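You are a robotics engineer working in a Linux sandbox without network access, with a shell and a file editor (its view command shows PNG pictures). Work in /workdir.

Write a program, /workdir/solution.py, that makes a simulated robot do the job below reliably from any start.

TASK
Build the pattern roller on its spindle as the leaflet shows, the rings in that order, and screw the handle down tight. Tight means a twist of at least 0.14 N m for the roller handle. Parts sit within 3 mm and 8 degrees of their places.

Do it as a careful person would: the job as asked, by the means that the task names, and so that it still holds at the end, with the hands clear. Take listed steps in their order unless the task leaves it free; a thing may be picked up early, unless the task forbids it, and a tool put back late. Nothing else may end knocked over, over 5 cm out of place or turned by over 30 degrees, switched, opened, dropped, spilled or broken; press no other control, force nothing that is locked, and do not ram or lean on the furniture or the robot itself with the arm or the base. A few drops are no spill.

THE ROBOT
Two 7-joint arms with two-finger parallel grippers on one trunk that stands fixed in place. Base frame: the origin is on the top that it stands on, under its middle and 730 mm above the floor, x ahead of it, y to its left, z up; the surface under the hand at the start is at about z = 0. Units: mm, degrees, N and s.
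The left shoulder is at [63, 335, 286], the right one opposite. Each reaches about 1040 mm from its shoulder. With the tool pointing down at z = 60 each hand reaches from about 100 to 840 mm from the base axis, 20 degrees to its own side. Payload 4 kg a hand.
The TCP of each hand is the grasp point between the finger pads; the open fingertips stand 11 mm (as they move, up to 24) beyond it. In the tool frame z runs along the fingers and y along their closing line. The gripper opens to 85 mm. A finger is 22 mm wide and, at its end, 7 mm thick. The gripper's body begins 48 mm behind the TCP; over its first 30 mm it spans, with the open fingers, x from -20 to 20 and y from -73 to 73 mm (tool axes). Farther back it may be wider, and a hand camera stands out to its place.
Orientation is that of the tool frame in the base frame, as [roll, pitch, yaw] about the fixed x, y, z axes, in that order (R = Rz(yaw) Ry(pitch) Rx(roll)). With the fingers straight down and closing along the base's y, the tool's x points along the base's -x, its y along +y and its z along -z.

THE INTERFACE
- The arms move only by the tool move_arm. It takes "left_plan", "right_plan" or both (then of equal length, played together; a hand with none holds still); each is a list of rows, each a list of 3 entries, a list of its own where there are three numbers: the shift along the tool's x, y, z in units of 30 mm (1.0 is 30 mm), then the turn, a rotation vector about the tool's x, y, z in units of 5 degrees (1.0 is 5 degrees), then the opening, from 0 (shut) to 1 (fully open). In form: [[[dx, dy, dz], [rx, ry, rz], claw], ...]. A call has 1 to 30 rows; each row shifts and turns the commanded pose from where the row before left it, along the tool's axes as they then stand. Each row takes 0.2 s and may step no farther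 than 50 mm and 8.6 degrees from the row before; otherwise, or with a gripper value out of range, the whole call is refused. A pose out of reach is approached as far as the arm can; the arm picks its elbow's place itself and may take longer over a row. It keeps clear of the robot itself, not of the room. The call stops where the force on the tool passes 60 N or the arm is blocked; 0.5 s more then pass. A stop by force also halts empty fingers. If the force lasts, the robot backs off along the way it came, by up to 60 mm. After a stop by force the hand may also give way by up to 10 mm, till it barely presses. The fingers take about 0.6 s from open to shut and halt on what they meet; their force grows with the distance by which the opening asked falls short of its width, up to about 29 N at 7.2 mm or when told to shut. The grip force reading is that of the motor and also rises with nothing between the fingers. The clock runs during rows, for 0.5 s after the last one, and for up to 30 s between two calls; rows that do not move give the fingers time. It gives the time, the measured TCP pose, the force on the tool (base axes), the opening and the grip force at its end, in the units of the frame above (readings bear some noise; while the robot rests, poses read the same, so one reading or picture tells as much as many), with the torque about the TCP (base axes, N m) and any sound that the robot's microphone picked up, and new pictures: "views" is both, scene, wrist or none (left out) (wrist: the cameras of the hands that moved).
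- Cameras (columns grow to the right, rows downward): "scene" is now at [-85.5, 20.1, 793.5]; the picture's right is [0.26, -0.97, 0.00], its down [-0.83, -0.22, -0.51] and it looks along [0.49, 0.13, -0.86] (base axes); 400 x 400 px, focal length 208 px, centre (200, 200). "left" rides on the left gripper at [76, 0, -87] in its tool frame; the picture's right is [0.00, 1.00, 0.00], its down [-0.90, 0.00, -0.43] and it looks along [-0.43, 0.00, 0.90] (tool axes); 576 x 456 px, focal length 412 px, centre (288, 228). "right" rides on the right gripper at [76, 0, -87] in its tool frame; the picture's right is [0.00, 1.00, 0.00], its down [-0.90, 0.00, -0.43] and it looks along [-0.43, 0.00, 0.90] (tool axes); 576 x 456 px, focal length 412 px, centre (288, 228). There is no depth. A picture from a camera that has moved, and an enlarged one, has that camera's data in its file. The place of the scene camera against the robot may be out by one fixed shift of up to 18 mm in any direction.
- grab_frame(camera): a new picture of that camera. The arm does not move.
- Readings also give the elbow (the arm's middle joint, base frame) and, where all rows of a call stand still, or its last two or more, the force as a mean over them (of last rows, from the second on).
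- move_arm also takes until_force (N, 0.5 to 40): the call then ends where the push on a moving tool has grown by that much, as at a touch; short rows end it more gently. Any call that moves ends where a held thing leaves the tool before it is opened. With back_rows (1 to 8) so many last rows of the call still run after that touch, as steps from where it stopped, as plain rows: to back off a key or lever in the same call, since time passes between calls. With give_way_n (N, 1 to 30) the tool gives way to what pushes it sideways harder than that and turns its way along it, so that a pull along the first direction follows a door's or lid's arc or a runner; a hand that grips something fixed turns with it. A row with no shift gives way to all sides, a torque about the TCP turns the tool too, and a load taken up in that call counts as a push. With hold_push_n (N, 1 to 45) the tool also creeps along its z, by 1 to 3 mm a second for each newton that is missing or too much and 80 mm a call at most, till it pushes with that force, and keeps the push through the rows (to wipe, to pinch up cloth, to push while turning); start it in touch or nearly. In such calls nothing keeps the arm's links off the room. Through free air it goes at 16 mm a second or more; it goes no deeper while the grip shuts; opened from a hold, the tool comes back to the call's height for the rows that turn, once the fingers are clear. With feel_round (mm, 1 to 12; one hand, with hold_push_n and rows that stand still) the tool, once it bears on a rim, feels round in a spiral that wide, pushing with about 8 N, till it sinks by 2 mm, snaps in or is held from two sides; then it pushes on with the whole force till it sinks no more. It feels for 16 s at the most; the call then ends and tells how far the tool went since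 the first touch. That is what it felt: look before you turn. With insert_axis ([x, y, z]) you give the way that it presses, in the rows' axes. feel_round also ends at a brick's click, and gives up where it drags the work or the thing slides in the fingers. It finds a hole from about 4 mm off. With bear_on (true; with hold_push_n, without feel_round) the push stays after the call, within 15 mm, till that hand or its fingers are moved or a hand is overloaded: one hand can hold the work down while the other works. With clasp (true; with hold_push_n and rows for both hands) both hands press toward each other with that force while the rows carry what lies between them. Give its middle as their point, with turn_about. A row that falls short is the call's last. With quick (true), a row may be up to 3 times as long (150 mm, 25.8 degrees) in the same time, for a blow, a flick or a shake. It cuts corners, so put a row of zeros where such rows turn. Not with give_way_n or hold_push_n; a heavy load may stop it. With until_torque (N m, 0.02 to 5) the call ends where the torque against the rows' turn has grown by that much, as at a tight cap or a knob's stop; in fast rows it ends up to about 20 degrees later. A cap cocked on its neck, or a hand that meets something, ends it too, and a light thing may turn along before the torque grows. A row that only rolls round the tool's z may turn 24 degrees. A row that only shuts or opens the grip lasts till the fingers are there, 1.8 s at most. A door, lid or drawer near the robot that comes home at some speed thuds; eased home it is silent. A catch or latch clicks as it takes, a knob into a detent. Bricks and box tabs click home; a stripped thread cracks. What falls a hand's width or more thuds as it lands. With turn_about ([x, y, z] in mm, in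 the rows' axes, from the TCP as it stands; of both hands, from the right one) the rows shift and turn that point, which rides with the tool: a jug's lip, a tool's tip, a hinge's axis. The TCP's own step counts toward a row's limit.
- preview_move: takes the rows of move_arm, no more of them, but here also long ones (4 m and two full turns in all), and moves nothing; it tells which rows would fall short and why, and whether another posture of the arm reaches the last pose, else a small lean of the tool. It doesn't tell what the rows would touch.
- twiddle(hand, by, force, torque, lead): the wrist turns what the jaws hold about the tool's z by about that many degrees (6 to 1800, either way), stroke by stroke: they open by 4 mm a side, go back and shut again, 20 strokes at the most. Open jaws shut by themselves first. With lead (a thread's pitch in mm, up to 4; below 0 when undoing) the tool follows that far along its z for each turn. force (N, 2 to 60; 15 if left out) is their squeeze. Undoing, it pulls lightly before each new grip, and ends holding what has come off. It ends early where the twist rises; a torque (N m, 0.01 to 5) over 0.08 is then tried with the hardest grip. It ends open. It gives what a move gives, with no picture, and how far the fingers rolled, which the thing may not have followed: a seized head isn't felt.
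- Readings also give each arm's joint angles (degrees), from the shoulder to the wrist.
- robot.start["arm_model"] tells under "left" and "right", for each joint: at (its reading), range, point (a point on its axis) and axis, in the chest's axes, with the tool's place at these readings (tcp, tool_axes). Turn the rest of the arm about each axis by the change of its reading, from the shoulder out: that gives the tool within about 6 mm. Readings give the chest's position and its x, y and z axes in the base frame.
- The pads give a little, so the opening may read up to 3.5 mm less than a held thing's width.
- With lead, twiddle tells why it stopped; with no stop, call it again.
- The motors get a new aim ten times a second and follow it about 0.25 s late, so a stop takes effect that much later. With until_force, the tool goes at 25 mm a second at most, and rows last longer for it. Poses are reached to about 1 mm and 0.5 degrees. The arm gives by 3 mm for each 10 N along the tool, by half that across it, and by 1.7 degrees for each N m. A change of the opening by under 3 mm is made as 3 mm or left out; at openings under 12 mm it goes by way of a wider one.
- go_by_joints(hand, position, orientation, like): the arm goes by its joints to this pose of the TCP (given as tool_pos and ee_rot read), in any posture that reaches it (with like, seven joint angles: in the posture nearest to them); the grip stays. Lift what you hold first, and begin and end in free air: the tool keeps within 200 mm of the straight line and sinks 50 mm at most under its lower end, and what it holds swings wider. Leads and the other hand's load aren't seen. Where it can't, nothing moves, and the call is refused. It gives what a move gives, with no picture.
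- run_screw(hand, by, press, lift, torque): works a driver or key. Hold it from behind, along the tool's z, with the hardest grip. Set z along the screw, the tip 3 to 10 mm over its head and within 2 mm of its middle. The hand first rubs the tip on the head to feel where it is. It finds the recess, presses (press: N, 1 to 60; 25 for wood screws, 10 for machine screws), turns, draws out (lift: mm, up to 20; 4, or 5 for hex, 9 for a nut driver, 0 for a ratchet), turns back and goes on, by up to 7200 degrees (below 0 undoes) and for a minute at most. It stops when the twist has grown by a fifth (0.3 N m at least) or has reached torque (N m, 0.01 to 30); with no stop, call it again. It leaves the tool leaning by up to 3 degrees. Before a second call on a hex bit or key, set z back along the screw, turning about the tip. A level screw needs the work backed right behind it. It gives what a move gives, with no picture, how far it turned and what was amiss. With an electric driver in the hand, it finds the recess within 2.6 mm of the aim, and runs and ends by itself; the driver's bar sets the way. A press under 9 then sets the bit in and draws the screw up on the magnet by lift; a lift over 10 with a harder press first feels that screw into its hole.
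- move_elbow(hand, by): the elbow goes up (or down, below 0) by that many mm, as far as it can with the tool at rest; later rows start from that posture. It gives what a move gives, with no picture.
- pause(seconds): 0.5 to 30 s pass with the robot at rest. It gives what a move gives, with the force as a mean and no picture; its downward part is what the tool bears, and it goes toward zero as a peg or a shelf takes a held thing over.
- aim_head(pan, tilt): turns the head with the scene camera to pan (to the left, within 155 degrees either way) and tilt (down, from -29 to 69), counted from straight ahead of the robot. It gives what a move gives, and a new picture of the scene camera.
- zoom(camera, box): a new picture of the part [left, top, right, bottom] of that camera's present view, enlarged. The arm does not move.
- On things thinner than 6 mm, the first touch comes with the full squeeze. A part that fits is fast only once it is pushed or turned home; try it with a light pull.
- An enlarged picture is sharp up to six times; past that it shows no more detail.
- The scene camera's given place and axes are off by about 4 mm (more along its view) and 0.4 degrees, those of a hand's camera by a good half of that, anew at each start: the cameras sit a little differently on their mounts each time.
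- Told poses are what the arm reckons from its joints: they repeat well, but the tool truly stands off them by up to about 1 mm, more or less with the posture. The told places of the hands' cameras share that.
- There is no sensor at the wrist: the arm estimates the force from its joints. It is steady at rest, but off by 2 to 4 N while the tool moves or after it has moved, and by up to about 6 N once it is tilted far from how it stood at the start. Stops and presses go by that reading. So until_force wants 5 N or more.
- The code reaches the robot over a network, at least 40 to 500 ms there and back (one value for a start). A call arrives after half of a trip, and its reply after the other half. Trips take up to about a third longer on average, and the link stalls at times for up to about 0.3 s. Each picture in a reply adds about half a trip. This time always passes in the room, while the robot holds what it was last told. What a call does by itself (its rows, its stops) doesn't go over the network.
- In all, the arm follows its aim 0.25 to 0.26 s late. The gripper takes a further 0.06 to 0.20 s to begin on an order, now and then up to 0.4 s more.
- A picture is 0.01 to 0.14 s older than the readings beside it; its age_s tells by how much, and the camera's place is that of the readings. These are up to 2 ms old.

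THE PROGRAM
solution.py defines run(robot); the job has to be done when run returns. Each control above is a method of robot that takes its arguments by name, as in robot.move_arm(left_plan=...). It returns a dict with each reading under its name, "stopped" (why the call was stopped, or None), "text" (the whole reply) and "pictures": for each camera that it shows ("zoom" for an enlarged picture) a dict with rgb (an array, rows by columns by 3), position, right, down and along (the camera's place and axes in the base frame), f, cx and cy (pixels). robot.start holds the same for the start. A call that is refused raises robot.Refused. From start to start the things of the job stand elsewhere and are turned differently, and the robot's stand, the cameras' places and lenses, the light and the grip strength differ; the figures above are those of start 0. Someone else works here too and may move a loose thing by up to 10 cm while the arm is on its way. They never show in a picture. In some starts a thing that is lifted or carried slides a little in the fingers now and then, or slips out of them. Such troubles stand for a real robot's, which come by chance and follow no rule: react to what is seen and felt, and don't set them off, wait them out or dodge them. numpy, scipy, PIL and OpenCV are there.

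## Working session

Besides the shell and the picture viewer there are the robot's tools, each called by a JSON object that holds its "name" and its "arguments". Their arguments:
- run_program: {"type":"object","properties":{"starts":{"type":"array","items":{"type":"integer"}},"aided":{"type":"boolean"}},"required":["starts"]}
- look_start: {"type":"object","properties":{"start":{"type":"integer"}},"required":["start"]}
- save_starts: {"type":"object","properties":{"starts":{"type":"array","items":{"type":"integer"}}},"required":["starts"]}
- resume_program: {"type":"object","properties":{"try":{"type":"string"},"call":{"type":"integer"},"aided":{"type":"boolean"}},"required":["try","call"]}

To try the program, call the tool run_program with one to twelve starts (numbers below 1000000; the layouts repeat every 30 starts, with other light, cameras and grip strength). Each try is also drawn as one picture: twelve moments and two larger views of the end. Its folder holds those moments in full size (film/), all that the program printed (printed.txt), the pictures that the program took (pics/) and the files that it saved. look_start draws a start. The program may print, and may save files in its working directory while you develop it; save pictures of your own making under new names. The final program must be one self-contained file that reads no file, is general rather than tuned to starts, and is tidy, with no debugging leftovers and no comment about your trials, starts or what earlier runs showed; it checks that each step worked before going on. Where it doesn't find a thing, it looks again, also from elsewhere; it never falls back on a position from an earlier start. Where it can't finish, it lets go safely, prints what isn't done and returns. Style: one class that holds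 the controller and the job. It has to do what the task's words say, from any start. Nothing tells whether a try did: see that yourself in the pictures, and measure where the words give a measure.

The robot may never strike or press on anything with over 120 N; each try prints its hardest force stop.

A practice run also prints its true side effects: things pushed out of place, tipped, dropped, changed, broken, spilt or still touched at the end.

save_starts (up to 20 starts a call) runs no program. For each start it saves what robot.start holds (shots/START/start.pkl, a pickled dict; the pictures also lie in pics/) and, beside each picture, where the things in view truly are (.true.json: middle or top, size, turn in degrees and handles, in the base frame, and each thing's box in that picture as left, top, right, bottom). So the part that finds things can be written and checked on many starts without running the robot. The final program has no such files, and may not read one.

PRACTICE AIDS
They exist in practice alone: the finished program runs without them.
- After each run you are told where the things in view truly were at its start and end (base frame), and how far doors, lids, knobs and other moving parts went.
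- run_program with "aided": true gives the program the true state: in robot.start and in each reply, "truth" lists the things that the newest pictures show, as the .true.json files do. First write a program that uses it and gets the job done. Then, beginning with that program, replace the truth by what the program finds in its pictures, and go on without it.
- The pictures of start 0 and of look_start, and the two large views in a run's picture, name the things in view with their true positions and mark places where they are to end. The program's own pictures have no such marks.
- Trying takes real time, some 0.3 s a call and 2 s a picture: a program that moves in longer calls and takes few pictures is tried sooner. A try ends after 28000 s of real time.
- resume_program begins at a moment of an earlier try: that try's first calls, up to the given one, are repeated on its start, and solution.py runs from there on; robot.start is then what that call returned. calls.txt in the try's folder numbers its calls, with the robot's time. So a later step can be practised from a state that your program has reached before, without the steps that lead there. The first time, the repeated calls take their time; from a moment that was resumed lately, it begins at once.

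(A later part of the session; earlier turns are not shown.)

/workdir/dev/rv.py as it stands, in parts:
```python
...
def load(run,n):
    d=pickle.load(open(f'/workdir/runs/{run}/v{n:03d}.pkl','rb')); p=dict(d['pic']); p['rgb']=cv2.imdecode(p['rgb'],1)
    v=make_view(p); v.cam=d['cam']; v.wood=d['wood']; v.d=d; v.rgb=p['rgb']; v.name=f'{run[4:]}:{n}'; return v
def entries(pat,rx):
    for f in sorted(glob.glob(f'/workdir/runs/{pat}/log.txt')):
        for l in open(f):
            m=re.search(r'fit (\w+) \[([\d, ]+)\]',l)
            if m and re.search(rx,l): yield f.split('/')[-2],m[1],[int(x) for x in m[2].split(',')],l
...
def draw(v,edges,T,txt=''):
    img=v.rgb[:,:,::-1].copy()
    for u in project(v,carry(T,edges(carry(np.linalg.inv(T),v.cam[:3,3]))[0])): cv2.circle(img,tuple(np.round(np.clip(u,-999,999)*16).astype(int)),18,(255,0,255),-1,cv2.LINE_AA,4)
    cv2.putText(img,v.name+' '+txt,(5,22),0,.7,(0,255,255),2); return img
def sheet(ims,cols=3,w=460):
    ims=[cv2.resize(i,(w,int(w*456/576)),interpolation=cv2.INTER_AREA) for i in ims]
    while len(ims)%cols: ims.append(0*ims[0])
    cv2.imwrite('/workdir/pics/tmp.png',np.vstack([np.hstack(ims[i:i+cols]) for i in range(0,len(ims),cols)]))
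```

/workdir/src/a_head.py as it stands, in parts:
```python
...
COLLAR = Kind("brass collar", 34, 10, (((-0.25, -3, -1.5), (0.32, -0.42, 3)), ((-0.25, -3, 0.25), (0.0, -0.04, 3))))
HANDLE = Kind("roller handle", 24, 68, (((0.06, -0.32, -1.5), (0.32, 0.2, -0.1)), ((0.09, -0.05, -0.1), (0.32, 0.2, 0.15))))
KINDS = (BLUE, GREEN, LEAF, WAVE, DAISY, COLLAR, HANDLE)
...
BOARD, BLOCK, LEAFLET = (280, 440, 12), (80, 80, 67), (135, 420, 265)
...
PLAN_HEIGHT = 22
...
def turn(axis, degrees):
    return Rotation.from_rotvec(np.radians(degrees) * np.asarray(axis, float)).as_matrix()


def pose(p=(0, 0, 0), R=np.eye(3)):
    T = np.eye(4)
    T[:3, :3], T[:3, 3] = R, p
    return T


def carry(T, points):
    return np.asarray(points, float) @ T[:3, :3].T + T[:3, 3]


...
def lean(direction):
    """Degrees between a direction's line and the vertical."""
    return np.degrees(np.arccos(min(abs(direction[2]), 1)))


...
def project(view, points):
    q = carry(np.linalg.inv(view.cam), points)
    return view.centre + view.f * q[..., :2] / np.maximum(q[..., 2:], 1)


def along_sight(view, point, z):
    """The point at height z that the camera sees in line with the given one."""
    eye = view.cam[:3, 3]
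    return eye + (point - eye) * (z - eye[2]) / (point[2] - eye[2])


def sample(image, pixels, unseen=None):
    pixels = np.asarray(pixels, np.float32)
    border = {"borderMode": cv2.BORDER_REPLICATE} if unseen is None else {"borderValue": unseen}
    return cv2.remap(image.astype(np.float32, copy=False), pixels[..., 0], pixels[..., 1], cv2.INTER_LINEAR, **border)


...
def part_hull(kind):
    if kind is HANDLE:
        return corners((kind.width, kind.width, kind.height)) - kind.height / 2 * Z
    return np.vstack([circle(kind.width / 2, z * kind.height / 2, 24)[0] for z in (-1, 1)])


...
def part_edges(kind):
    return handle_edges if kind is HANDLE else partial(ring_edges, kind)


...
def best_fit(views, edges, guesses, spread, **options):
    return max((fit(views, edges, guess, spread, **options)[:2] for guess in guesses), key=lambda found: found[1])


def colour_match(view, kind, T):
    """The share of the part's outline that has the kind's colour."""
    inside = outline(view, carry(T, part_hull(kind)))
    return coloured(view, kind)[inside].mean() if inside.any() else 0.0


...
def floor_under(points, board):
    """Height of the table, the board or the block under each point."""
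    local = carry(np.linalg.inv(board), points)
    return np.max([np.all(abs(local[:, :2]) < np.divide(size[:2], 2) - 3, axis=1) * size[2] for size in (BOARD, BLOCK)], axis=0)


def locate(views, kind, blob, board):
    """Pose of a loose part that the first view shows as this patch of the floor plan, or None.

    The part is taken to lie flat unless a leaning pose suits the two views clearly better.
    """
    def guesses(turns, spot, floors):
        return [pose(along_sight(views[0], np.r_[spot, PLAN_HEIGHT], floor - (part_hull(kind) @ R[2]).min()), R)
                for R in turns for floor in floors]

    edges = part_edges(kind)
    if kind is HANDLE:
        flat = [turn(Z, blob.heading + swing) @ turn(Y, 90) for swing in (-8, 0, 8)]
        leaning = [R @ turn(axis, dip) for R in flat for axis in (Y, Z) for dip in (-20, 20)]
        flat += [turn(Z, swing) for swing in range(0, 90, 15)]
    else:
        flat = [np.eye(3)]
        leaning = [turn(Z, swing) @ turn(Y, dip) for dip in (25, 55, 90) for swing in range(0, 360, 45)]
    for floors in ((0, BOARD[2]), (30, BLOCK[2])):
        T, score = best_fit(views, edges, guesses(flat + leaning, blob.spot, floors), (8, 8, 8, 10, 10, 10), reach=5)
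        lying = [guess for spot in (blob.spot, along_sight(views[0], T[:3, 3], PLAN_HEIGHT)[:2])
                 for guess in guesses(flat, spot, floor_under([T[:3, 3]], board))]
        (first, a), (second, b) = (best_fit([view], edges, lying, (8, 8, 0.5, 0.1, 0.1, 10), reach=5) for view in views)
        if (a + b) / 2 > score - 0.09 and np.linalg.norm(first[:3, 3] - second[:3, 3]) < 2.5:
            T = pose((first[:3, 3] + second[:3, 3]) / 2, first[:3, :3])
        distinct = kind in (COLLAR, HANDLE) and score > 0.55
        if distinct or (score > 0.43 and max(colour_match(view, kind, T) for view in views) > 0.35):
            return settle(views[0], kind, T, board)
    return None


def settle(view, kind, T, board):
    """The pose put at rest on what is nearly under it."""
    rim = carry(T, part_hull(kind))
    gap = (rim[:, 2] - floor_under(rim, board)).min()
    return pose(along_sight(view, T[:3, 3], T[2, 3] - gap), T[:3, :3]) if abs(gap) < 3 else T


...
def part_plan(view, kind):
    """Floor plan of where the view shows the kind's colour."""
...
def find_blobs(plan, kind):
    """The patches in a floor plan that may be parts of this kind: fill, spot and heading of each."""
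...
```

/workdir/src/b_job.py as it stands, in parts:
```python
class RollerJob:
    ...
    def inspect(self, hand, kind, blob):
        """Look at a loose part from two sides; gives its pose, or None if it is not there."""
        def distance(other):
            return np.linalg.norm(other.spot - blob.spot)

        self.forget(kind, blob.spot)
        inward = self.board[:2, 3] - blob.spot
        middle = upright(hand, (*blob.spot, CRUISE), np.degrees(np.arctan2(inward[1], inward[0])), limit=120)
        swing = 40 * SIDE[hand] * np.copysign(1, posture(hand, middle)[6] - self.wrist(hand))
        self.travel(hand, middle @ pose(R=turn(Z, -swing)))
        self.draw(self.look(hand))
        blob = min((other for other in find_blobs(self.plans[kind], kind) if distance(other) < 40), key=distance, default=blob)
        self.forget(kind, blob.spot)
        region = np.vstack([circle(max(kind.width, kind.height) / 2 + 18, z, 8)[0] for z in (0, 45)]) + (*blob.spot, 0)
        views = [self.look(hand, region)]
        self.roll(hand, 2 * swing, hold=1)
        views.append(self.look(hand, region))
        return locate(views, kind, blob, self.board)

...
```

```bash
cd /workdir && sed -n 420,640p src/b_job.py; cat src/mk.sh; cat src/hook.py; cat dev/c3.py; cat dev/rv.py
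```

```text
        self.holding(hand)

    def holding(self, hand):
        """What the hand holds; it is trouble if the jaws say otherwise."""
        held, gap = self.held[hand], self.gap(hand)
        if gap < held.width - SQUEEZE + 2.5:
            del self.held[hand]
            raise RuntimeError("it is not in the fingers")
        if not -4.5 < gap - held.width < 2:
            raise RuntimeError("it sits askew in the fingers")
        return held

    def release(self, hand, gap):
        self.grip(hand, min(gap, 85))
        self.held.pop(hand, None)

    def set_down(self, hand):
        """Lay the held part flat on a free spot of the board."""
        held = self.held[hand]
        spots = carry(self.board, list(product(range(-100, 101, 10), range(-180, 181, 10), [BOARD[2]])))
        room = np.minimum(post_distance(spots, [(*self.board[:2, 3], 70, 99), *(post[:3] + (99,) for post in self.clutter())]), 70)
        part = held.pose[:3, :3]
        flat = part[:, 2] if held.kind is not HANDLE else part[:, np.argmax(abs(part[2, :2]))]
        tilt = np.clip(np.degrees(np.arctan2(flat[0] * np.sign(flat[2]), abs(flat[2]))), -35, 35)
        clutter = self.clutter()
        for spot, yaw in product(spots[np.argsort(-room)[:150]], range(0, 360, 45)):
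            goal = pose(spot, turn(Z, yaw) @ DOWN @ turn(Y, -tilt))
            low = np.vstack([carry(goal @ held.pose, part_hull(held.kind)), carry(goal, hand_surface(held.width))])
            goal = pose((BOARD[2] + 0.5 - low[:, 2].min()) * Z) @ goal
            if (reachable(hand, goal) and reachable(hand, at_height(goal, CRUISE))
                    and self.room(hand, goal, min(held.width + 14, 85), clutter)[1] > 12):
                break
        else:
            raise RuntimeError("there is no free spot to lay it on")
        self.travel(hand, at_height(goal, CRUISE + 20))
        self.move(hand, pose(25 * Z) @ goal)
        self.move(hand, goal, step=5, until_force=7)
        self.release(hand, held.width + 14)
        self.rise(hand)
        self.draw(self.look(hand))

    def free(self, hand):
        """Get a hand empty and up after a failed step, and see what lies under it."""
        self.follow(hand, [self.aim[hand]] * 3)
        if hand in self.held and self.gap(hand) > 85 * self.opening[hand] + 2.5:
            self.rise(hand)
            self.set_down(hand)
            return
        self.release(hand, self.gap(hand) + SQUEEZE + 8)
        self.rise(hand)
        if self.spindle:
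            self.draw(self.look(hand))

    def thread(self, hand):
        """Bring the held part over the spindle and down onto it. Rings are let go; the handle is kept."""
        held = self.held[hand]
        shoulder = TIP if held.kind in (HANDLE, COLLAR) else BAR_TOP
        for attempt in range(4):
            goal, _ = self.plan_threading(hand)
            beyond = carry(held.pose, part_hull(held.kind))[:, 2].max()
            self.travel(hand, pose(carry(self.spindle[hand], TIP * Z), goal[:3, :3]) @ pose((-34, 0, -beyond - 55)))
            self.in_hand(hand)
            self.track_spindle(hand)
            goal, foot = self.plan_threading(hand)
            self.travel(hand, pose((TIP + 30) * Z) @ goal)
            self.holding(hand)
            self.align(hand, pose((TIP + 4) * Z) @ goal)
            if shoulder == BAR_TOP and not self.lower(hand, TIP - BAR_TOP + 1):
                self.align(hand, pose((BAR_TOP + 3) * Z) @ goal)
            self.lower(hand, self.tool(hand)[2, 3] - goal[2, 3] - foot)
            if attempt >= 2 and self.tool(hand)[2, 3] - goal[2, 3] > shoulder - 3:
                self.follow(hand, [self.aim[hand]] * 3, hold_push_n=6, feel_round=4,
                            insert_axis=(-self.aim[hand][2, :3]).tolist())
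            self.holding(hand)
            if self.tool(hand)[2, 3] - goal[2, 3] < shoulder - 5:
                if held.kind is not HANDLE:
                    self.release(hand, held.width + 10)
                return
            self.move(hand, pose((TIP + 35) * Z) @ goal)
        raise RuntimeError("it does not go onto the spindle")

    def hand_over(self, giver):
        """Pass the handle to the other hand, which takes it lengthwise by its blind end."""
        taker = OTHER[giver]
        grip = pose(HANDOVER, turn(X, -45 * SIDE[taker]) @ turn(Z, -90 * SIDE[taker]) @ DOWN)
        for flip in (0, 180):
            part = self.held[giver].pose
            shown = pose(HANDOVER, turn(X, -45 * SIDE[giver]) @ turn(Z, 90 * SIDE[giver]) @ DOWN
                         @ turn(Z, flip) @ part[:3, :3].round())
            self.travel(giver, shown @ np.linalg.inv(part), alone=False)
            self.opening[taker] = 45 / 85
            self.travel(taker, grip @ pose(-140 * Z), alone=False)
            T = self.in_hand(giver)
            T = self.tool(giver) @ T
            if not shows_hole(self.look_at(taker, HANDLE, T, 6), T):
                break
        else:
            raise RuntimeError("its blind end cannot be told from the other")
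        along = T[:3, 2] * np.sign(T[:3, 2] @ grip[:3, 2])
        across = unit(np.cross(along, grip[:3, 0]))
        grip = pose(T[:3, 3], np.column_stack([np.cross(across, along), across, along]))
        jaws = (self.tool(giver)[:3, 3] - T[:3, 3]) @ along
        if HANDLE.height / 2 + jaws < 25:
            raise RuntimeError("too little of it stands out for the other hand")
        goal = grip @ pose((jaws - 14 - fingertip(HANDLE.width)) * Z)
        self.move(taker, goal @ pose(-30 * Z))
        self.guarded(taker, goal)
        self.take(taker, HANDLE, HANDLE.width, T)
        self.release(giver, 50)
        self.move(giver, self.aim[giver] @ pose(-90 * Z))
        self.park(giver)
        return taker

    def twist(self, hand, angle, **options):
        """Turn clockwise about the spindle, following the thread; gives the reason if it stopped short."""
        axis = pose(carry(self.spindle[hand], TIP * Z), self.spindle[hand][:3, :3])
        start = np.linalg.inv(axis) @ self.aim[hand]
        angles = np.linspace(0, angle, int(angle / 8.4) + 2)[1:]
        return self.follow(hand, [axis @ pose(-PITCH * a / 360 * Z, turn(Z, -a)) @ start for a in angles], **options)

    def torque(self, hand):
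        return self.readings[hand + "_wrist_torque"][2]

    # ------------------------------------------------------------ moving

    def note(self, reply):
        self.readings.update(reply)
        return reply

    def tool(self, hand):
        turned = Rotation.from_euler("xyz", self.readings[hand + "_ee_rot"], degrees=True)
        return pose(self.readings[hand + "_tool_pos"], turned.as_matrix())

    def wrist(self, hand):
        return self.readings[hand + "_joint angles"][6]

    def gap(self, hand):
        return self.readings[hand + "_finger_gap"]

    def follow(self, hand, path, **options):
        """Lead the tool through these poses, one a row; gives the reason if it stopped short."""
        steps = [offset(a, b) for a, b in zip([self.aim[hand], *path], path)]
        rows = [[(step[:3] / 30).round(6).tolist(), (np.degrees(step[3:]) / 5).round(6).tolist(), self.opening[hand]]
                for step in steps]
        for first in range(0, len(rows), 30):
            reply = self.note(self.robot.move_arm(**{hand + "_plan": rows[first:first + 30]}, **options))
            stopped = reply["stopped"] or ("out of reach" in reply["text"] and "out of reach")
            self.aim[hand] = self.tool(hand) if stopped or "hold_push_n" in options else path[first:first + 30][-1]
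            if stopped:
                return stopped
        return None

    def move(self, hand, goal, step=40, hold=0, **options):
        """Move in a straight line. Only a guarded move may stop short without trouble."""
        start = self.aim[hand]
        change = offset(start, goal)
        count = int(max(np.linalg.norm(change[:3]) / step, np.degrees(np.linalg.norm(change[3:])) / 8)) + 1
        stopped = self.follow(hand, [nudge(start, change * i / count) for i in range(1, count + 1)] + [goal] * hold, **options)
        if stopped and not options:
            raise RuntimeError(f"the {hand} arm stopped: {stopped}")
        return stopped

    def guarded(self, hand, goal):
        """Move slowly to a pose at which the hand should touch nothing."""
        if self.move(hand, goal, step=5, until_force=9) and np.linalg.norm(offset(self.tool(hand), goal)[:3]) > 3:
            raise RuntimeError("the fingers met something on the way")

    def lower(self, hand, by):
        return self.move(hand, pose(-by * Z) @ self.aim[hand], step=4, until_force=7)

    def align(self, hand, goal):
        """Move to a pose nearby, and trim till the arm's own reading agrees with it."""
        self.move(hand, pose(goal[:3, 3] - self.tool(hand)[:3, 3]) @ pose(self.aim[hand][:3, 3], goal[:3, :3]), hold=1)
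        for _ in range(4):
            miss = goal[:3, 3] - self.tool(hand)[:3, 3]
            if np.linalg.norm(miss[:2]) < 0.3:
                break
            self.move(hand, pose(0.8 * miss) @ self.aim[hand], hold=1)

    def roll(self, hand, degrees, hold=0):
        path = [self.aim[hand] @ pose(R=turn(Z, a)) for a in np.linspace(0, degrees, int(abs(degrees) / 23) + 2)[1:]]
        self.follow(hand, path + path[-1:] * hold)

    def grip(self, hand, gap):
        self.opening[hand] = gap / 85
        self.follow(hand, [self.aim[hand]] * 2)

    def rise(self, hand):
        """Go straight up till the hand and what it holds are clear of everything."""
        if self.aim[hand][2, 3] < CRUISE - 1:
            self.move(hand, at_height(self.aim[hand], CRUISE))

    def travel(self, hand, goal, alone=True):
        """Go through free air to a pose, elbow up; as a rule the other hand makes way first."""
        if alone and OTHER[hand] in self.out:
            self.park(OTHER[hand])
        self.out.add(hand)
        if np.linalg.norm(goal[:2, 3] - self.aim[hand][:2, 3]) > 75:
            self.rise(hand)
        joints = posture(hand, goal)
        roll = np.clip(joints[6], -165, 165) - self.wrist(hand)
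        if abs(roll) > 20 or abs(self.gap(hand) - 85 * self.opening[hand]) > 4 and hand not in self.held:
            self.roll(hand, SIDE[hand] * roll)
        angles = Rotation.from_matrix(goal[:3, :3]).as_euler("xyz", degrees=True)
        self.note(self.robot.go_by_joints(hand=hand, position=goal[:3, 3].tolist(), orientation=angles.tolist(),
                                          like=joints.tolist()))
        self.aim[hand] = goal

    def park(self, hand):
        aside = upright(hand, (240, 470 * SIDE[hand], 420), 0)
        self.travel(hand, with_wrist(hand, aside, np.clip(self.wrist(hand), -150, 150)), alone=False)
        self.out.discard(hand)


def run(robot):
    RollerJob(robot).build()
#!/bin/bash
cd /workdir/src; cat a_head.py b_job.py > core.py
if [ "$1" = final ]; then cp core.py ../solution.py; else cat core.py hook.py $2 > ../solution.py; fi
python3 -m py_compile ../solution.py


# ---- dev hook
import pickle as _pk, time as _tm, warnings as _w; _w.simplefilter('ignore', UserWarning)
np.set_printoptions(precision=2, suppress=True, linewidth=220)
_log = open('log.txt', 'w'); _J = [None]; _N = [0]
def L(*a): print('%6.1f' % _J[0].readings['time_s'], *a, file=_log, flush=True)
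def D(T): return None if T is None else np.r_[T[:3, 3], Rotation.from_matrix(T[:3, :3]).as_euler('xyz', degrees=True)].round(2)
_mv = make_view
def make_view(p):
    v = _mv(p); _N[0] += 1; v.n = _N[0]; v.pic = p; return v
def _dump(tag, views, edges, T, **kw):
    for v in views:
        img = v.pic['rgb'][:, :, ::-1].copy()
        for u in project(v, carry(T, edges(carry(np.linalg.inv(T), v.cam[:3, 3]))[0])):
            cv2.circle(img, tuple(np.round(np.clip(u, -999, 999) * 16).astype(int)), 18, (255, 0, 255), -1, cv2.LINE_AA, 4)
        cv2.putText(img, '%d %s' % (v.n, tag), (5, 22), 0, .7, (0, 255, 255), 2)
        cv2.imwrite('v%03d.jpg' % v.n, img)
        _pk.dump(dict(pic={k: (cv2.imencode('.png', x)[1] if k == 'rgb' else x) for k, x in v.pic.items()}, cam=v.cam, wood=getattr(v, 'wood', None), T=T, tag=tag,
                      tool={h: _J[0].tool(h) for h in SIDE}, truth=_J[0].readings.get('truth'), **kw), open('v%03d.pkl' % v.n, 'wb'))
import sys as _sys
_bf, _fit = best_fit, fit
def _tru(T):
    tr = _J[0].readings.get('truth') or []
    if not tr: return ''
    t = min(tr, key=lambda t: np.linalg.norm(T[:3, 3] - t['centre']))
    return 'truth %s d=%s tilt %s yaw %s' % (t['name'][:6], T[:3, 3] - t['centre'], t['tilt'], t['yaw']) if np.linalg.norm(T[:3, 3] - t['centre']) < 20 else ''
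def best_fit(views, edges, guesses, spread, **o):
    T, s = _bf(views, edges, guesses, spread, **o); tag = _sys._getframe(1).f_code.co_name
    if tag == '<genexpr>': return T, s
    L('  fit', tag, [v.n for v in views], '%.2f' % s, D(T)[:3], 'lean %.1f' % lean(T[:3, 2]), _tru(T)); _dump(tag + ' %.2f' % s, views, edges, T); return T, s
def fit(views, edges, guess, spread, **o):
    r = _fit(views, edges, guess, spread, **o); tag = _sys._getframe(1).f_code.co_name
    if tag != '<genexpr>':
        L('  fit', tag, [v.n for v in views], '%.2f' % r[1], D(r[0]), 'shift', r[0][:3, 3] - guess[:3, 3], '' if r[2] is None else np.r_[r[2][:3], np.degrees(r[2][3:])]); _dump(tag + ' %.2f' % r[1], views, edges, r[0])
    return r
_cm = colour_match
def colour_match(v, k, T):
    r = _cm(v, k, T); L('  colour %.2f' % r); return r
def _wrap(name, show):
    f = getattr(RollerJob, name)
    def g(self, *a, **k):
        _J[0] = self
        try: r = f(self, *a, **k)
        except Exception as e:
            if not hasattr(e, 'logged'): e.logged = 1; L('!!', name, repr(e), *[D(x) if getattr(x, 'shape', 0) == (4, 4) else x if isinstance(x, str) else '' for x in a])
            raise
        s = show(self, r, *a, **k)
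        if s: L(name, *s)
        return r
    setattr(RollerJob, name, g)
def _st(s, h): return ['err', (s.tool(h)[:3, 3] - s.aim[h][:3, 3]), 'z %.1f' % s.tool(h)[2, 3], 'F', s.readings[h + '_force'], 'gap', s.readings[h + '_finger_gap']]
_wrap('build', lambda s, r: ['end'])
_wrap('survey', lambda s, r: [D(s.board), D(s.leaflet)])
_wrap('add_ring', lambda s, r, k: ['==== done', k.name])
_wrap('plan_grasp', lambda s, r, k, T: [k.name, r[0], D(r[1]), r[2], r[3], 'part in tool', D(np.linalg.inv(r[1]) @ T), 'room', np.array(s.room(r[0], r[1], r[3], s.clutter()))])
_wrap('in_hand', lambda s, r, h: [D(r)])
_wrap('plan_threading', lambda s, r, h: [D(r[0]), r[1]] if _sys._getframe(2).f_locals.get('beyond') else None)
_wrap('align', lambda s, r, h, g: ['miss', s.tool(h)[:3, 3] - g[:3, 3], np.degrees(offset(g, s.tool(h))[3:]), s.readings[h + '_force']])
_wrap('lower', lambda s, r, h, by: ['%.1f' % by, bool(r), D(s.tool(h))[:3], *_st(s, h)])
_wrap('guarded', lambda s, r, h, g: _st(s, h))
_wrap('twist', lambda s, r, h, e, **k: [s.wrist(h), 'tq', s.torque(h), bool(r), 'yaw %.1f' % heading(s.tool(h)), *_st(s, h)])
_wrap('grip', lambda s, r, h, g: [g, 'tq', s.torque(h), *_st(s, h)])
_wrap('roll', lambda s, r, h, d, hold=0: ['tq', s.torque(h), 'yaw %.1f' % heading(s.tool(h))] if hold == 2 else None)
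_wrap('set_down', lambda s, r, h: [D(s.tool(h))])
_wrap('travel', lambda s, r, h, g, **k: ['OFF', h, D(g), D(s.tool(h)), s.readings['stopped']] if np.linalg.norm(offset(g, s.tool(h)) * (1, 1, 1, 100, 100, 100)) > 3 else None)
_wrap('note', lambda s, r, rep: [{k: v[:90] for k, v in rep.items() if k in ('heard', 'stopped') and v}] if rep.get('heard') or rep.get('stopped') else None)
_wrap('inspect', lambda s, r, h, k, b: [h, k.name, b.spot, '%.2f' % b.fill, None if r is None else (D(r), 'lean %.1f' % lean(r[:3, 2]), _tru(r))])
_wrap('draw', lambda s, r, v: _dump('draw', [v], lambda e: circle(1, 0, 3), s.board))
_wrap('free', lambda s, r, h: [h])
for _n in ('move', 'thread', 'grasp', 'pick', 'holding', 'tighten', 'hand_over', 'calibrate'): _wrap(_n, lambda *a, **k: None)
_wrap('pull_tight', lambda s, r, h, idle: [r, 'idle', idle])
_C = [0]; _A = [0]; _SKIP = [0]
_note = RollerJob.note
def _n2(self, r): _C[0] += 1; return _note(self, r)
RollerJob.note = _n2
_att = RollerJob.attempt
def _a2(self, name, step, *a, **k):
    _J[0] = self; _A[0] += 1
    if _A[0] <= _SKIP[0]: return True
    L('#### step', _A[0] - 1, name, 'call', _C[0])
    d = {k: v for k, v in self.__dict__.items() if k != 'robot'}
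    d['readings'] = {k: v for k, v in d['readings'].items() if k != 'pictures'}
    d['stack'] = [KINDS.index(k) for k in d['stack']]; d['plans'] = [np.packbits(d['plans'][k]) for k in KINDS]; d['held'] = {}
    d['lens'] = {h: SimpleNamespace(**{k: v for k, v in vars(l).items() if k not in ('tone', 'pic')}) for h, l in d['lens'].items()}
    _pk.dump((d, _C[0]), open('state%02d.pkl' % (_A[0] - 1), 'wb'))
    return _att(self, name, step, *a, **k)
RollerJob.attempt = _a2
def resume(robot, runname, step):
    d, _C[0] = _pk.load(open('/workdir/runs/%s/state%02d.pkl' % (runname, step), 'rb'))
    J = RollerJob.__new__(RollerJob); J.__dict__.update(d); J.robot = robot; _J[0] = J
    J.stack = [KINDS[i] for i in J.stack]; J.plans = {k: np.unpackbits(p)[:GRID[..., 0].size].reshape(GRID.shape[:2]) > 0 for k, p in zip(KINDS, J.plans)}
    _SKIP[0] = step; return J
from rv import *
import time
S=[]; bf=core.best_fit
def spy(*a,**k): r=bf(*a,**k); S.append(r); return r
core.best_fit=spy
for run,tag,ns,l in entries(sys.argv[1],'fit locate'):
    vs=[load(run,n) for n in ns]; T=vs[0].d['T']
    if len(vs)<2: continue
    t=min(vs[0].d['truth'],key=lambda t:np.linalg.norm(T[:3,3]-t['centre'])); kind=[k for k in KINDS if k.name==t['name']]
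    if not kind: continue
    kind=kind[0]; board=pickle.load(open(f'/workdir/runs/{run}/state01.pkl','rb'))[0]['board']
    blob=min(find_blobs(part_plan(vs[0],kind),kind),key=lambda b:np.linalg.norm(b.spot-T[:2,3]),default=None)
    if blob is None: print('noblob',vs[0].name); continue
    S.clear(); t0=time.time(); F=core.locate(vs,kind,blob,board); tt=t['tilt'] if kind is not HANDLE else t['tilt']-90; tt=min(abs(tt),180-abs(tt))
    if F is None: print('NONE',vs[0].name); continue
    le=lean(F[:3,np.argmax(abs(F[2,:3]))]); fl=(S[1][1]+S[2][1])/2; d=F[:3,3]-t['centre']
    if abs(le-tt)>1.5 or (tt>0 and fl>S[0][1]-.2) or abs(d).max()>2.2: print(vs[0].name,kind.name[:5],'true',tt,'got %.1f'%le,'flat %.2f free %.2f apart %.1f'%(fl,S[0][1],np.linalg.norm(S[2][0][:3,3]-S[1][0][:3,3])),d,'%.1fs'%(time.time()-t0))
import sys,glob,pickle,re; sys.path.insert(0,'/workdir/src')
import core; from core import *
np.set_printoptions(precision=2,suppress=True,linewidth=200)
def load(run,n):
    d=pickle.load(open(f'/workdir/runs/{run}/v{n:03d}.pkl','rb')); p=dict(d['pic']); p['rgb']=cv2.imdecode(p['rgb'],1)
    v=make_view(p); v.cam=d['cam']; v.wood=d['wood']; v.d=d; v.rgb=p['rgb']; v.name=f'{run[4:]}:{n}'; return v
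def entries(pat,rx):
    for f in sorted(glob.glob(f'/workdir/runs/{pat}/log.txt')):
        for l in open(f):
            m=re.search(r'fit (\w+) \[([\d, ]+)\]',l)
            if m and re.search(rx,l): yield f.split('/')[-2],m[1],[int(x) for x in m[2].split(',')],l
def truth(v,name,near=None):
    c=[t for t in v.d['truth'] or [] if name in t['name']]
    return min(c,key=lambda t:0 if near is None else np.linalg.norm(near-t['centre'])) if c else None
def draw(v,edges,T,txt=''):
    img=v.rgb[:,:,::-1].copy()
    for u in project(v,carry(T,edges(carry(np.linalg.inv(T),v.cam[:3,3]))[0])): cv2.circle(img,tuple(np.round(np.clip(u,-999,999)*16).astype(int)),18,(255,0,255),-1,cv2.LINE_AA,4)
    cv2.putText(img,v.name+' '+txt,(5,22),0,.7,(0,255,255),2); return img
def sheet(ims,cols=3,w=460):
    ims=[cv2.resize(i,(w,int(w*456/576)),interpolation=cv2.INTER_AREA) for i in ims]
    while len(ims)%cols: ims.append(0*ims[0])
    cv2.imwrite('/workdir/pics/tmp.png',np.vstack([np.hstack(ims[i:i+cols]) for i in range(0,len(ims),cols)]))
```

```bash
cd /workdir; ls; ls tries 2>/dev/null | tail -20; nproc
```

```text
__pycache__
dev
pics
runs
shots
solution.py
src
start0
2
```

```bash
cd /workdir/dev && cat > c6.py <<'E'
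from rv import *
S=[]; bf=core.best_fit
def spy(*a,**k): r=bf(*a,**k); S.append(r); return r
core.best_fit=spy
want=sys.argv[2:]
ims=[]
for run,tag,ns,l in entries(sys.argv[1],'fit locate'):
    if len(ns)<2 or '%s:%d'%(run.split('start')[1],ns[0]) not in want: continue
    vs=[load(run,n) for n in ns]; T=vs[0].d['T']
    t=min(vs[0].d['truth'],key=lambda t:np.linalg.norm(T[:3,3]-t['centre'])); kind=[k for k in KINDS if k.name==t['name']][0]
    board=pickle.load(open(f'/workdir/runs/{run}/state01.pkl','rb'))[0]['board']
    bl=find_blobs(part_plan(vs[0],kind),kind)
    print(l.strip()); print([(b.spot,b.fill,b.heading) for b in bl], t['centre'], t['yaw'], t['tilt'])
    blob=min(bl,key=lambda b:np.linalg.norm(b.spot-T[:2,3]))
    S.clear(); F=core.locate(vs,kind,blob,board)
    for s in S: print('   ',s[0][:3,3]-t['centre'],'%.2f'%s[1],[round(colour_match(v,kind,s[0]),2) for v in vs])
    for v in vs: ims.append(draw(v,part_edges(kind),S[0][0]))
sheet(ims,4,380)
E
python3 c6.py '021*' 67:83 81:75 81:82 82:77
```

```text
493.2   fit locate [83, 84] 0.62 [273.04  23.12  21.89] lean 82.8 truth roller d=[ 1.04  0.12 -2.11] tilt 90 yaw -51.0
[(array([300.37,  24.11]), np.float32(1.2990196), np.float64(-156.70306692528916)), (array([255.6 ,  40.59]), np.float32(0.34313726), np.float64(82.43839619762898))] [272.0, 23.0, 24.0] -51.0 90
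    [-11.68  15.57 -19.89] 0.38 [np.float64(0.83), np.float64(0.99)]
    [-19.23   6.35  21.99] 0.24 [np.float64(0.7), np.float64(0.59)]
    [-14.8   14.62  22.  ] 0.29 [np.float64(0.63), np.float64(0.89)]
    [-14.32  11.82  33.33] 0.30 [np.float64(0.71), np.float64(0.86)]
    [-19.23   6.35  21.99] 0.24 [np.float64(0.7), np.float64(0.59)]
    [-12.23  15.31  22.01] 0.37 [np.float64(0.64), np.float64(0.87)]
500.2   fit locate [75, 76] 0.58 [374.65  36.28  15.23] lean 18.0 truth brass  d=[-0.35  2.28 -1.77] tilt 0 yaw 95.0
[(array([384.43,  38.67]), np.float32(0.30383953), np.float64(114.51753764928371))] [375.0, 34.0, 17.0] 95.0 0
    [  4.94   6.18 -10.99] 0.28 [np.float64(0.32), np.float64(0.77)]
    [10.47  5.79  0.02] 0.14 [np.float64(0.27), np.float64(0.52)]
    [11.12  5.63 -0.02] 0.17 [np.float64(0.27), np.float64(0.5)]
    [13.72  2.93 28.69] 0.22 [np.float64(0.49), np.float64(0.25)]
    [10.47  5.79  0.02] 0.14 [np.float64(0.27), np.float64(0.52)]
    [11.12  5.63 -0.02] 0.17 [np.float64(0.27), np.float64(0.5)]
553.1   fit locate [82, 83] 0.64 [307.51  67.16  23.3 ] lean 89.4 truth roller d=[-0.49  0.16 -0.7 ] tilt 90 yaw -19.0
[(array([308.14,  72.99]), np.float32(1.132353), np.float64(144.91092810080298)), (array([314.84, 132.84]), np.float32(0.40441176), np.float64(135.43605036285885))] [308.0, 67.0, 24.0] -19.0 90
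    [ 0.94  2.88 -1.96] 0.37 [np.float64(0.92), np.float64(0.92)]
    [ 0.31  1.56 -0.12] 0.38 [np.float64(0.92), np.float64(0.93)]
    [ 0.11  1.87 -0.15] 0.40 [np.float64(0.92), np.float64(0.93)]
    [-0.98  4.7  12.92] 0.30 [np.float64(0.82), np.float64(0.82)]
    [ 0.31  1.56 -0.12] 0.38 [np.float64(0.92), np.float64(0.93)]
    [ 0.11  1.86 -0.15] 0.41 [np.float64(0.92), np.float64(0.93)]
497.8   fit locate [77, 78] 0.49 [422.19  11.75  22.16] lean 77.1 truth roller d=[-0.81  2.75 -1.84] tilt 90 yaw -56.0
[(array([390.61,  40.48]), np.float32(0.9852941), np.float64(153.8795561154774)), (array([433.25,  -1.52]), np.float32(0.59068626), np.float64(111.31484706600024))] [423.0, 9.0, 24.0] -56.0 90
    [  8.99 -10.78   3.36] 0.41 [np.float64(0.77), np.float64(0.73)]
    [  8.69 -10.83   0.05] 0.38 [np.float64(0.76), np.float64(0.75)]
    [  7.47 -10.34   0.26] 0.40 [np.float64(0.75), np.float64(0.76)]
    [ 11.38 -18.92  43.77] 0.42 [np.float64(0.87), np.float64(0.52)]
    [  9.93 -12.58   0.05] 0.37 [np.float64(0.74), np.float64(0.72)]
    [  7.58 -10.47   0.29] 0.40 [np.float64(0.75), np.float64(0.75)]
```

View /workdir/pics/tmp.png

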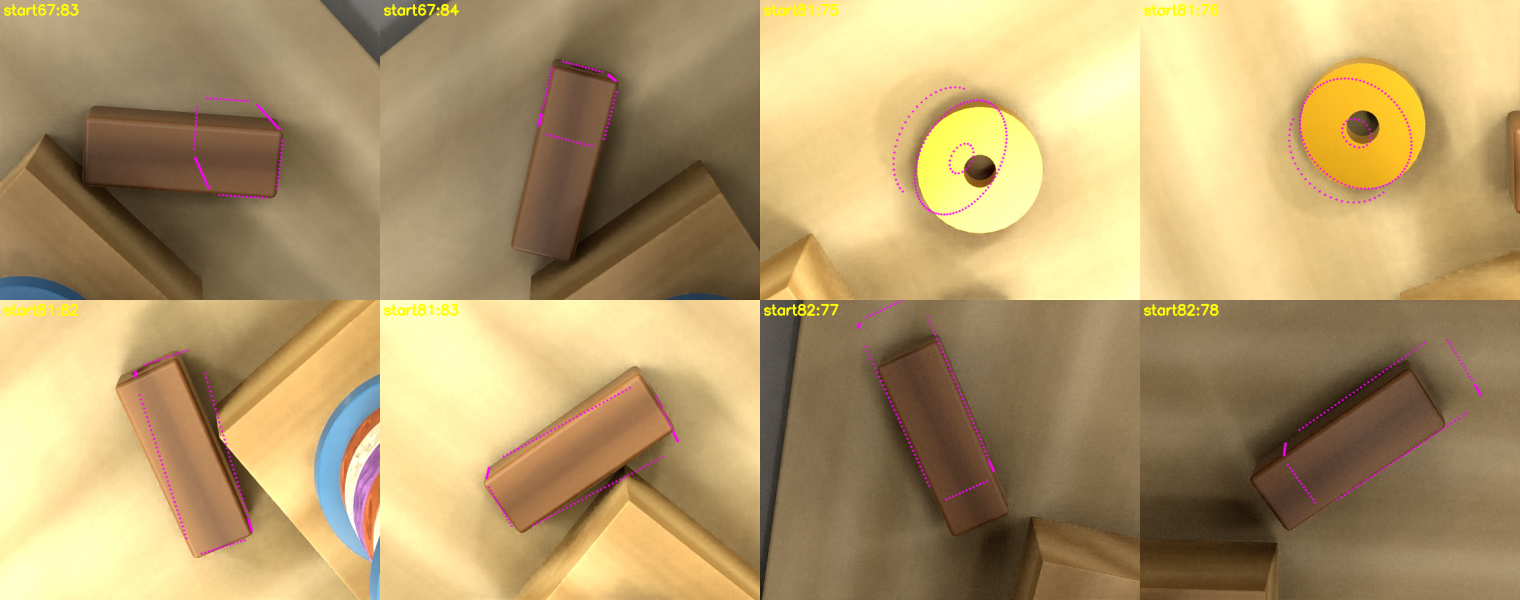

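```bash
cd /workdir && cp src/a_head.py dev/a_head_v21.py && cp src/b_job.py dev/b_job_v21.py && python3 - <<'E'
import re
s=open('src/a_head.py').read()
a=s.index('def locate(views, kind, blob, board):'); b=s.index('def settle(')
new='''def likely_poses(views, kind, spot, turns, floors, count):
    """The few poses near a spot of the floor plan, resting on these floors, whose edges best suit the pictures."""
    shifts = np.array(list(product(range(-20, 21, 2), range(-20, 21, 2), [0])))
    maps, found = [], []
    for view in views:
        scale = view.f / view.cam[2, 3]
        slope = np.linalg.norm(np.multiply(np.gradient(view.tone, axis=(0, 1)), (4, 3, 2)), axis=(0, 3))
        maps.append(ndimage.gaussian_filter(ndimage.maximum_filter(slope / (slope + 0.12), int(1.5 * scale) + 1), scale))
    for R, floor in product(turns, floors):
        T = pose(along_sight(views[0], np.r_[spot, PLAN_HEIGHT], floor - (part_hull(kind) @ R[2]).min()), R)
        marks = 0
        for view, image in zip(views, maps):
            points = carry(T, part_edges(kind)(carry(np.linalg.inv(T), view.cam[:3, 3]))[0])
            marks += sample(image, project(view, points + shifts[:, None]), 0).mean(axis=1)
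        found.append((marks.max(), pose(shifts[marks.argmax()]) @ T))
    return [T for _, T in sorted(found, key=lambda entry: -entry[0])[:count]]


def locate(views, kind, spot, board):
    """Pose of a loose part that the first view shows near this spot of the floor plan, or None.

    The part is taken to lie flat unless a leaning pose suits the two views clearly better.
    """
    edges = part_edges(kind)
    if kind is HANDLE:
        flat = [turn(Z, swing) @ turn(Y, 90) for swing in range(0, 180, 5)]
        leaning = [R @ turn(axis, dip) for R in flat[::2] for axis in (Y, Z) for dip in (-18, 18)]
        flat += [turn(Z, swing) for swing in range(0, 90, 10)]
    else:
        flat = [np.eye(3)]
        leaning = [turn(Z, swing) @ turn(Y, dip) for dip in (15, 30, 55, 90) for swing in range(0, 360, 30)]
    for floors in ((0, BOARD[2]), (30, BLOCK[2])):
        guesses = [T for turns in (flat, leaning) for T in likely_poses(views, kind, spot, turns, floors, 10)]
        T, score = best_fit(views, edges, guesses, (8, 8, 8, 10, 10, 10))
        lying = likely_poses(views, kind, spot, flat, floor_under([T[:3, 3]], board), 4)
        (first, a), (second, b) = (best_fit([view], edges, lying, (8, 8, 0.5, 0.1, 0.1, 10)) for view in views)
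        if (a + b) / 2 > score - 0.09 and np.linalg.norm(first[:3, 3] - second[:3, 3]) < 2.5:
            T, score = pose((first[:3, 3] + second[:3, 3]) / 2, first[:3, :3]), max(score, (a + b) / 2)
        distinct = kind in (COLLAR, HANDLE) and score > 0.55
        if distinct or (score > 0.43 and max(colour_match(view, kind, T) for view in views) > 0.35):
            return settle(views[0], kind, T, board)
    return None


'''
s=s[:a]+new+s[b:]
open('src/a_head.py','w').write(s)
s=open('src/b_job.py').read()
s=s.replace("return locate(views, kind, blob, self.board)","return locate(views, kind, blob.spot, self.board)")
open('src/b_job.py','w').write(s)
E
src/mk.sh dev; cd dev; cat > c3.py <<'E'
from rv import *
import time
S=[]; bf=core.best_fit
def spy(*a,**k): r=bf(*a,**k); S.append(r); return r
core.best_fit=spy
rng=np.random.default_rng(int(sys.argv[2]) if len(sys.argv)>2 else 0); tot=[]; sc={}
for run,tag,ns,l in entries(sys.argv[1],'fit locate'):
    if len(ns)<2: continue
    vs=[load(run,n) for n in ns]; T=vs[0].d['T']
    t=min(vs[0].d['truth'],key=lambda t:np.linalg.norm(T[:3,3]-t['centre'])); kind=[k for k in KINDS if k.name==t['name']]
    if not kind: continue
    kind=kind[0]; board=pickle.load(open(f'/workdir/runs/{run}/state01.pkl','rb'))[0]['board']
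    spot=along_sight(vs[0],np.array(t['centre']),22)[:2]+rng.uniform(-14,14,2)
    S.clear(); t0=time.time(); F=core.locate(vs,kind,spot,board); tot.append(time.time()-t0); tt=t['tilt'] if kind is not HANDLE else t['tilt']-90; tt=min(abs(tt),180-abs(tt))
    if F is None: print('NONE',vs[0].name,kind.name,[round(s[1],2) for s in S]); continue
    le=lean(F[:3,np.argmax(abs(F[2,:3]))]); fl=(S[1][1]+S[2][1])/2; d=F[:3,3]-t['centre']; sc.setdefault(kind.name,[]).append(max(fl,S[0][1]))
    if abs(le-tt)>1.5 or (tt>0 and fl>S[0][1]-.2) or abs(d).max()>2.2: print(vs[0].name,kind.name[:5],'true',tt,'got %.1f'%le,'flat %.2f free %.2f apart %.1f'%(fl,S[0][1],np.linalg.norm(S[2][0][:3,3]-S[1][0][:3,3])),d,'%.1fs'%(time.time()-t0))
print(len(tot),np.mean(tot),np.max(tot)); print({k:np.sort(v)[:3] for k,v in sc.items()})
E
time python3 c3.py '021*'
```

```text
start62:14 blue  true 22 got 11.2 flat 0.36 free 0.66 apart 1.9 [ 1.08 -1.04  1.97] 1.1s
start67:14 blue  true 24 got 9.5 flat 0.37 free 0.64 apart 1.6 [ 1.45  0.71 -0.21] 1.0s
start72:42 leaf  true 0 got 0.0 flat 0.74 free 0.66 apart 0.6 [ 0.33  2.34 -0.5 ] 0.9s
start74:49 daisy true 0 got 2.4 flat 0.36 free 0.61 apart 2.6 [-1.3   0.84 -0.53] 0.8s
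start83:42 leaf  true 31 got 33.6 flat 0.34 free 0.56 apart 2.9 [-0.24 -0.76  0.94] 0.9s
start83:63 blue  true 19 got 17.1 flat 0.36 free 0.76 apart 1.1 [-0.56 -0.25 -0.73] 0.9s
start83:77 rolle true 19 got 19.2 flat 0.51 free 0.64 apart 4.7 [ 0.2  -1.42 -0.38] 3.4s
114 1.297001512427079 3.6304526329040527
{'blue guide ring': array([0.64, 0.65, 0.66]), 'leaf pattern ring': array([0.56, 0.65, 0.7 ]), 'daisy pattern ring': array([0.61, 0.62, 0.63]), 'wave pattern ring': array([0.65, 0.67, 0.7 ]), 'brass collar': array([0.74, 0.74, 0.75]), 'roller handle': array([0.61, 0.62, 0.63])}
real	2m31.449s
user	2m28.867s
sys	0m2.595s
```

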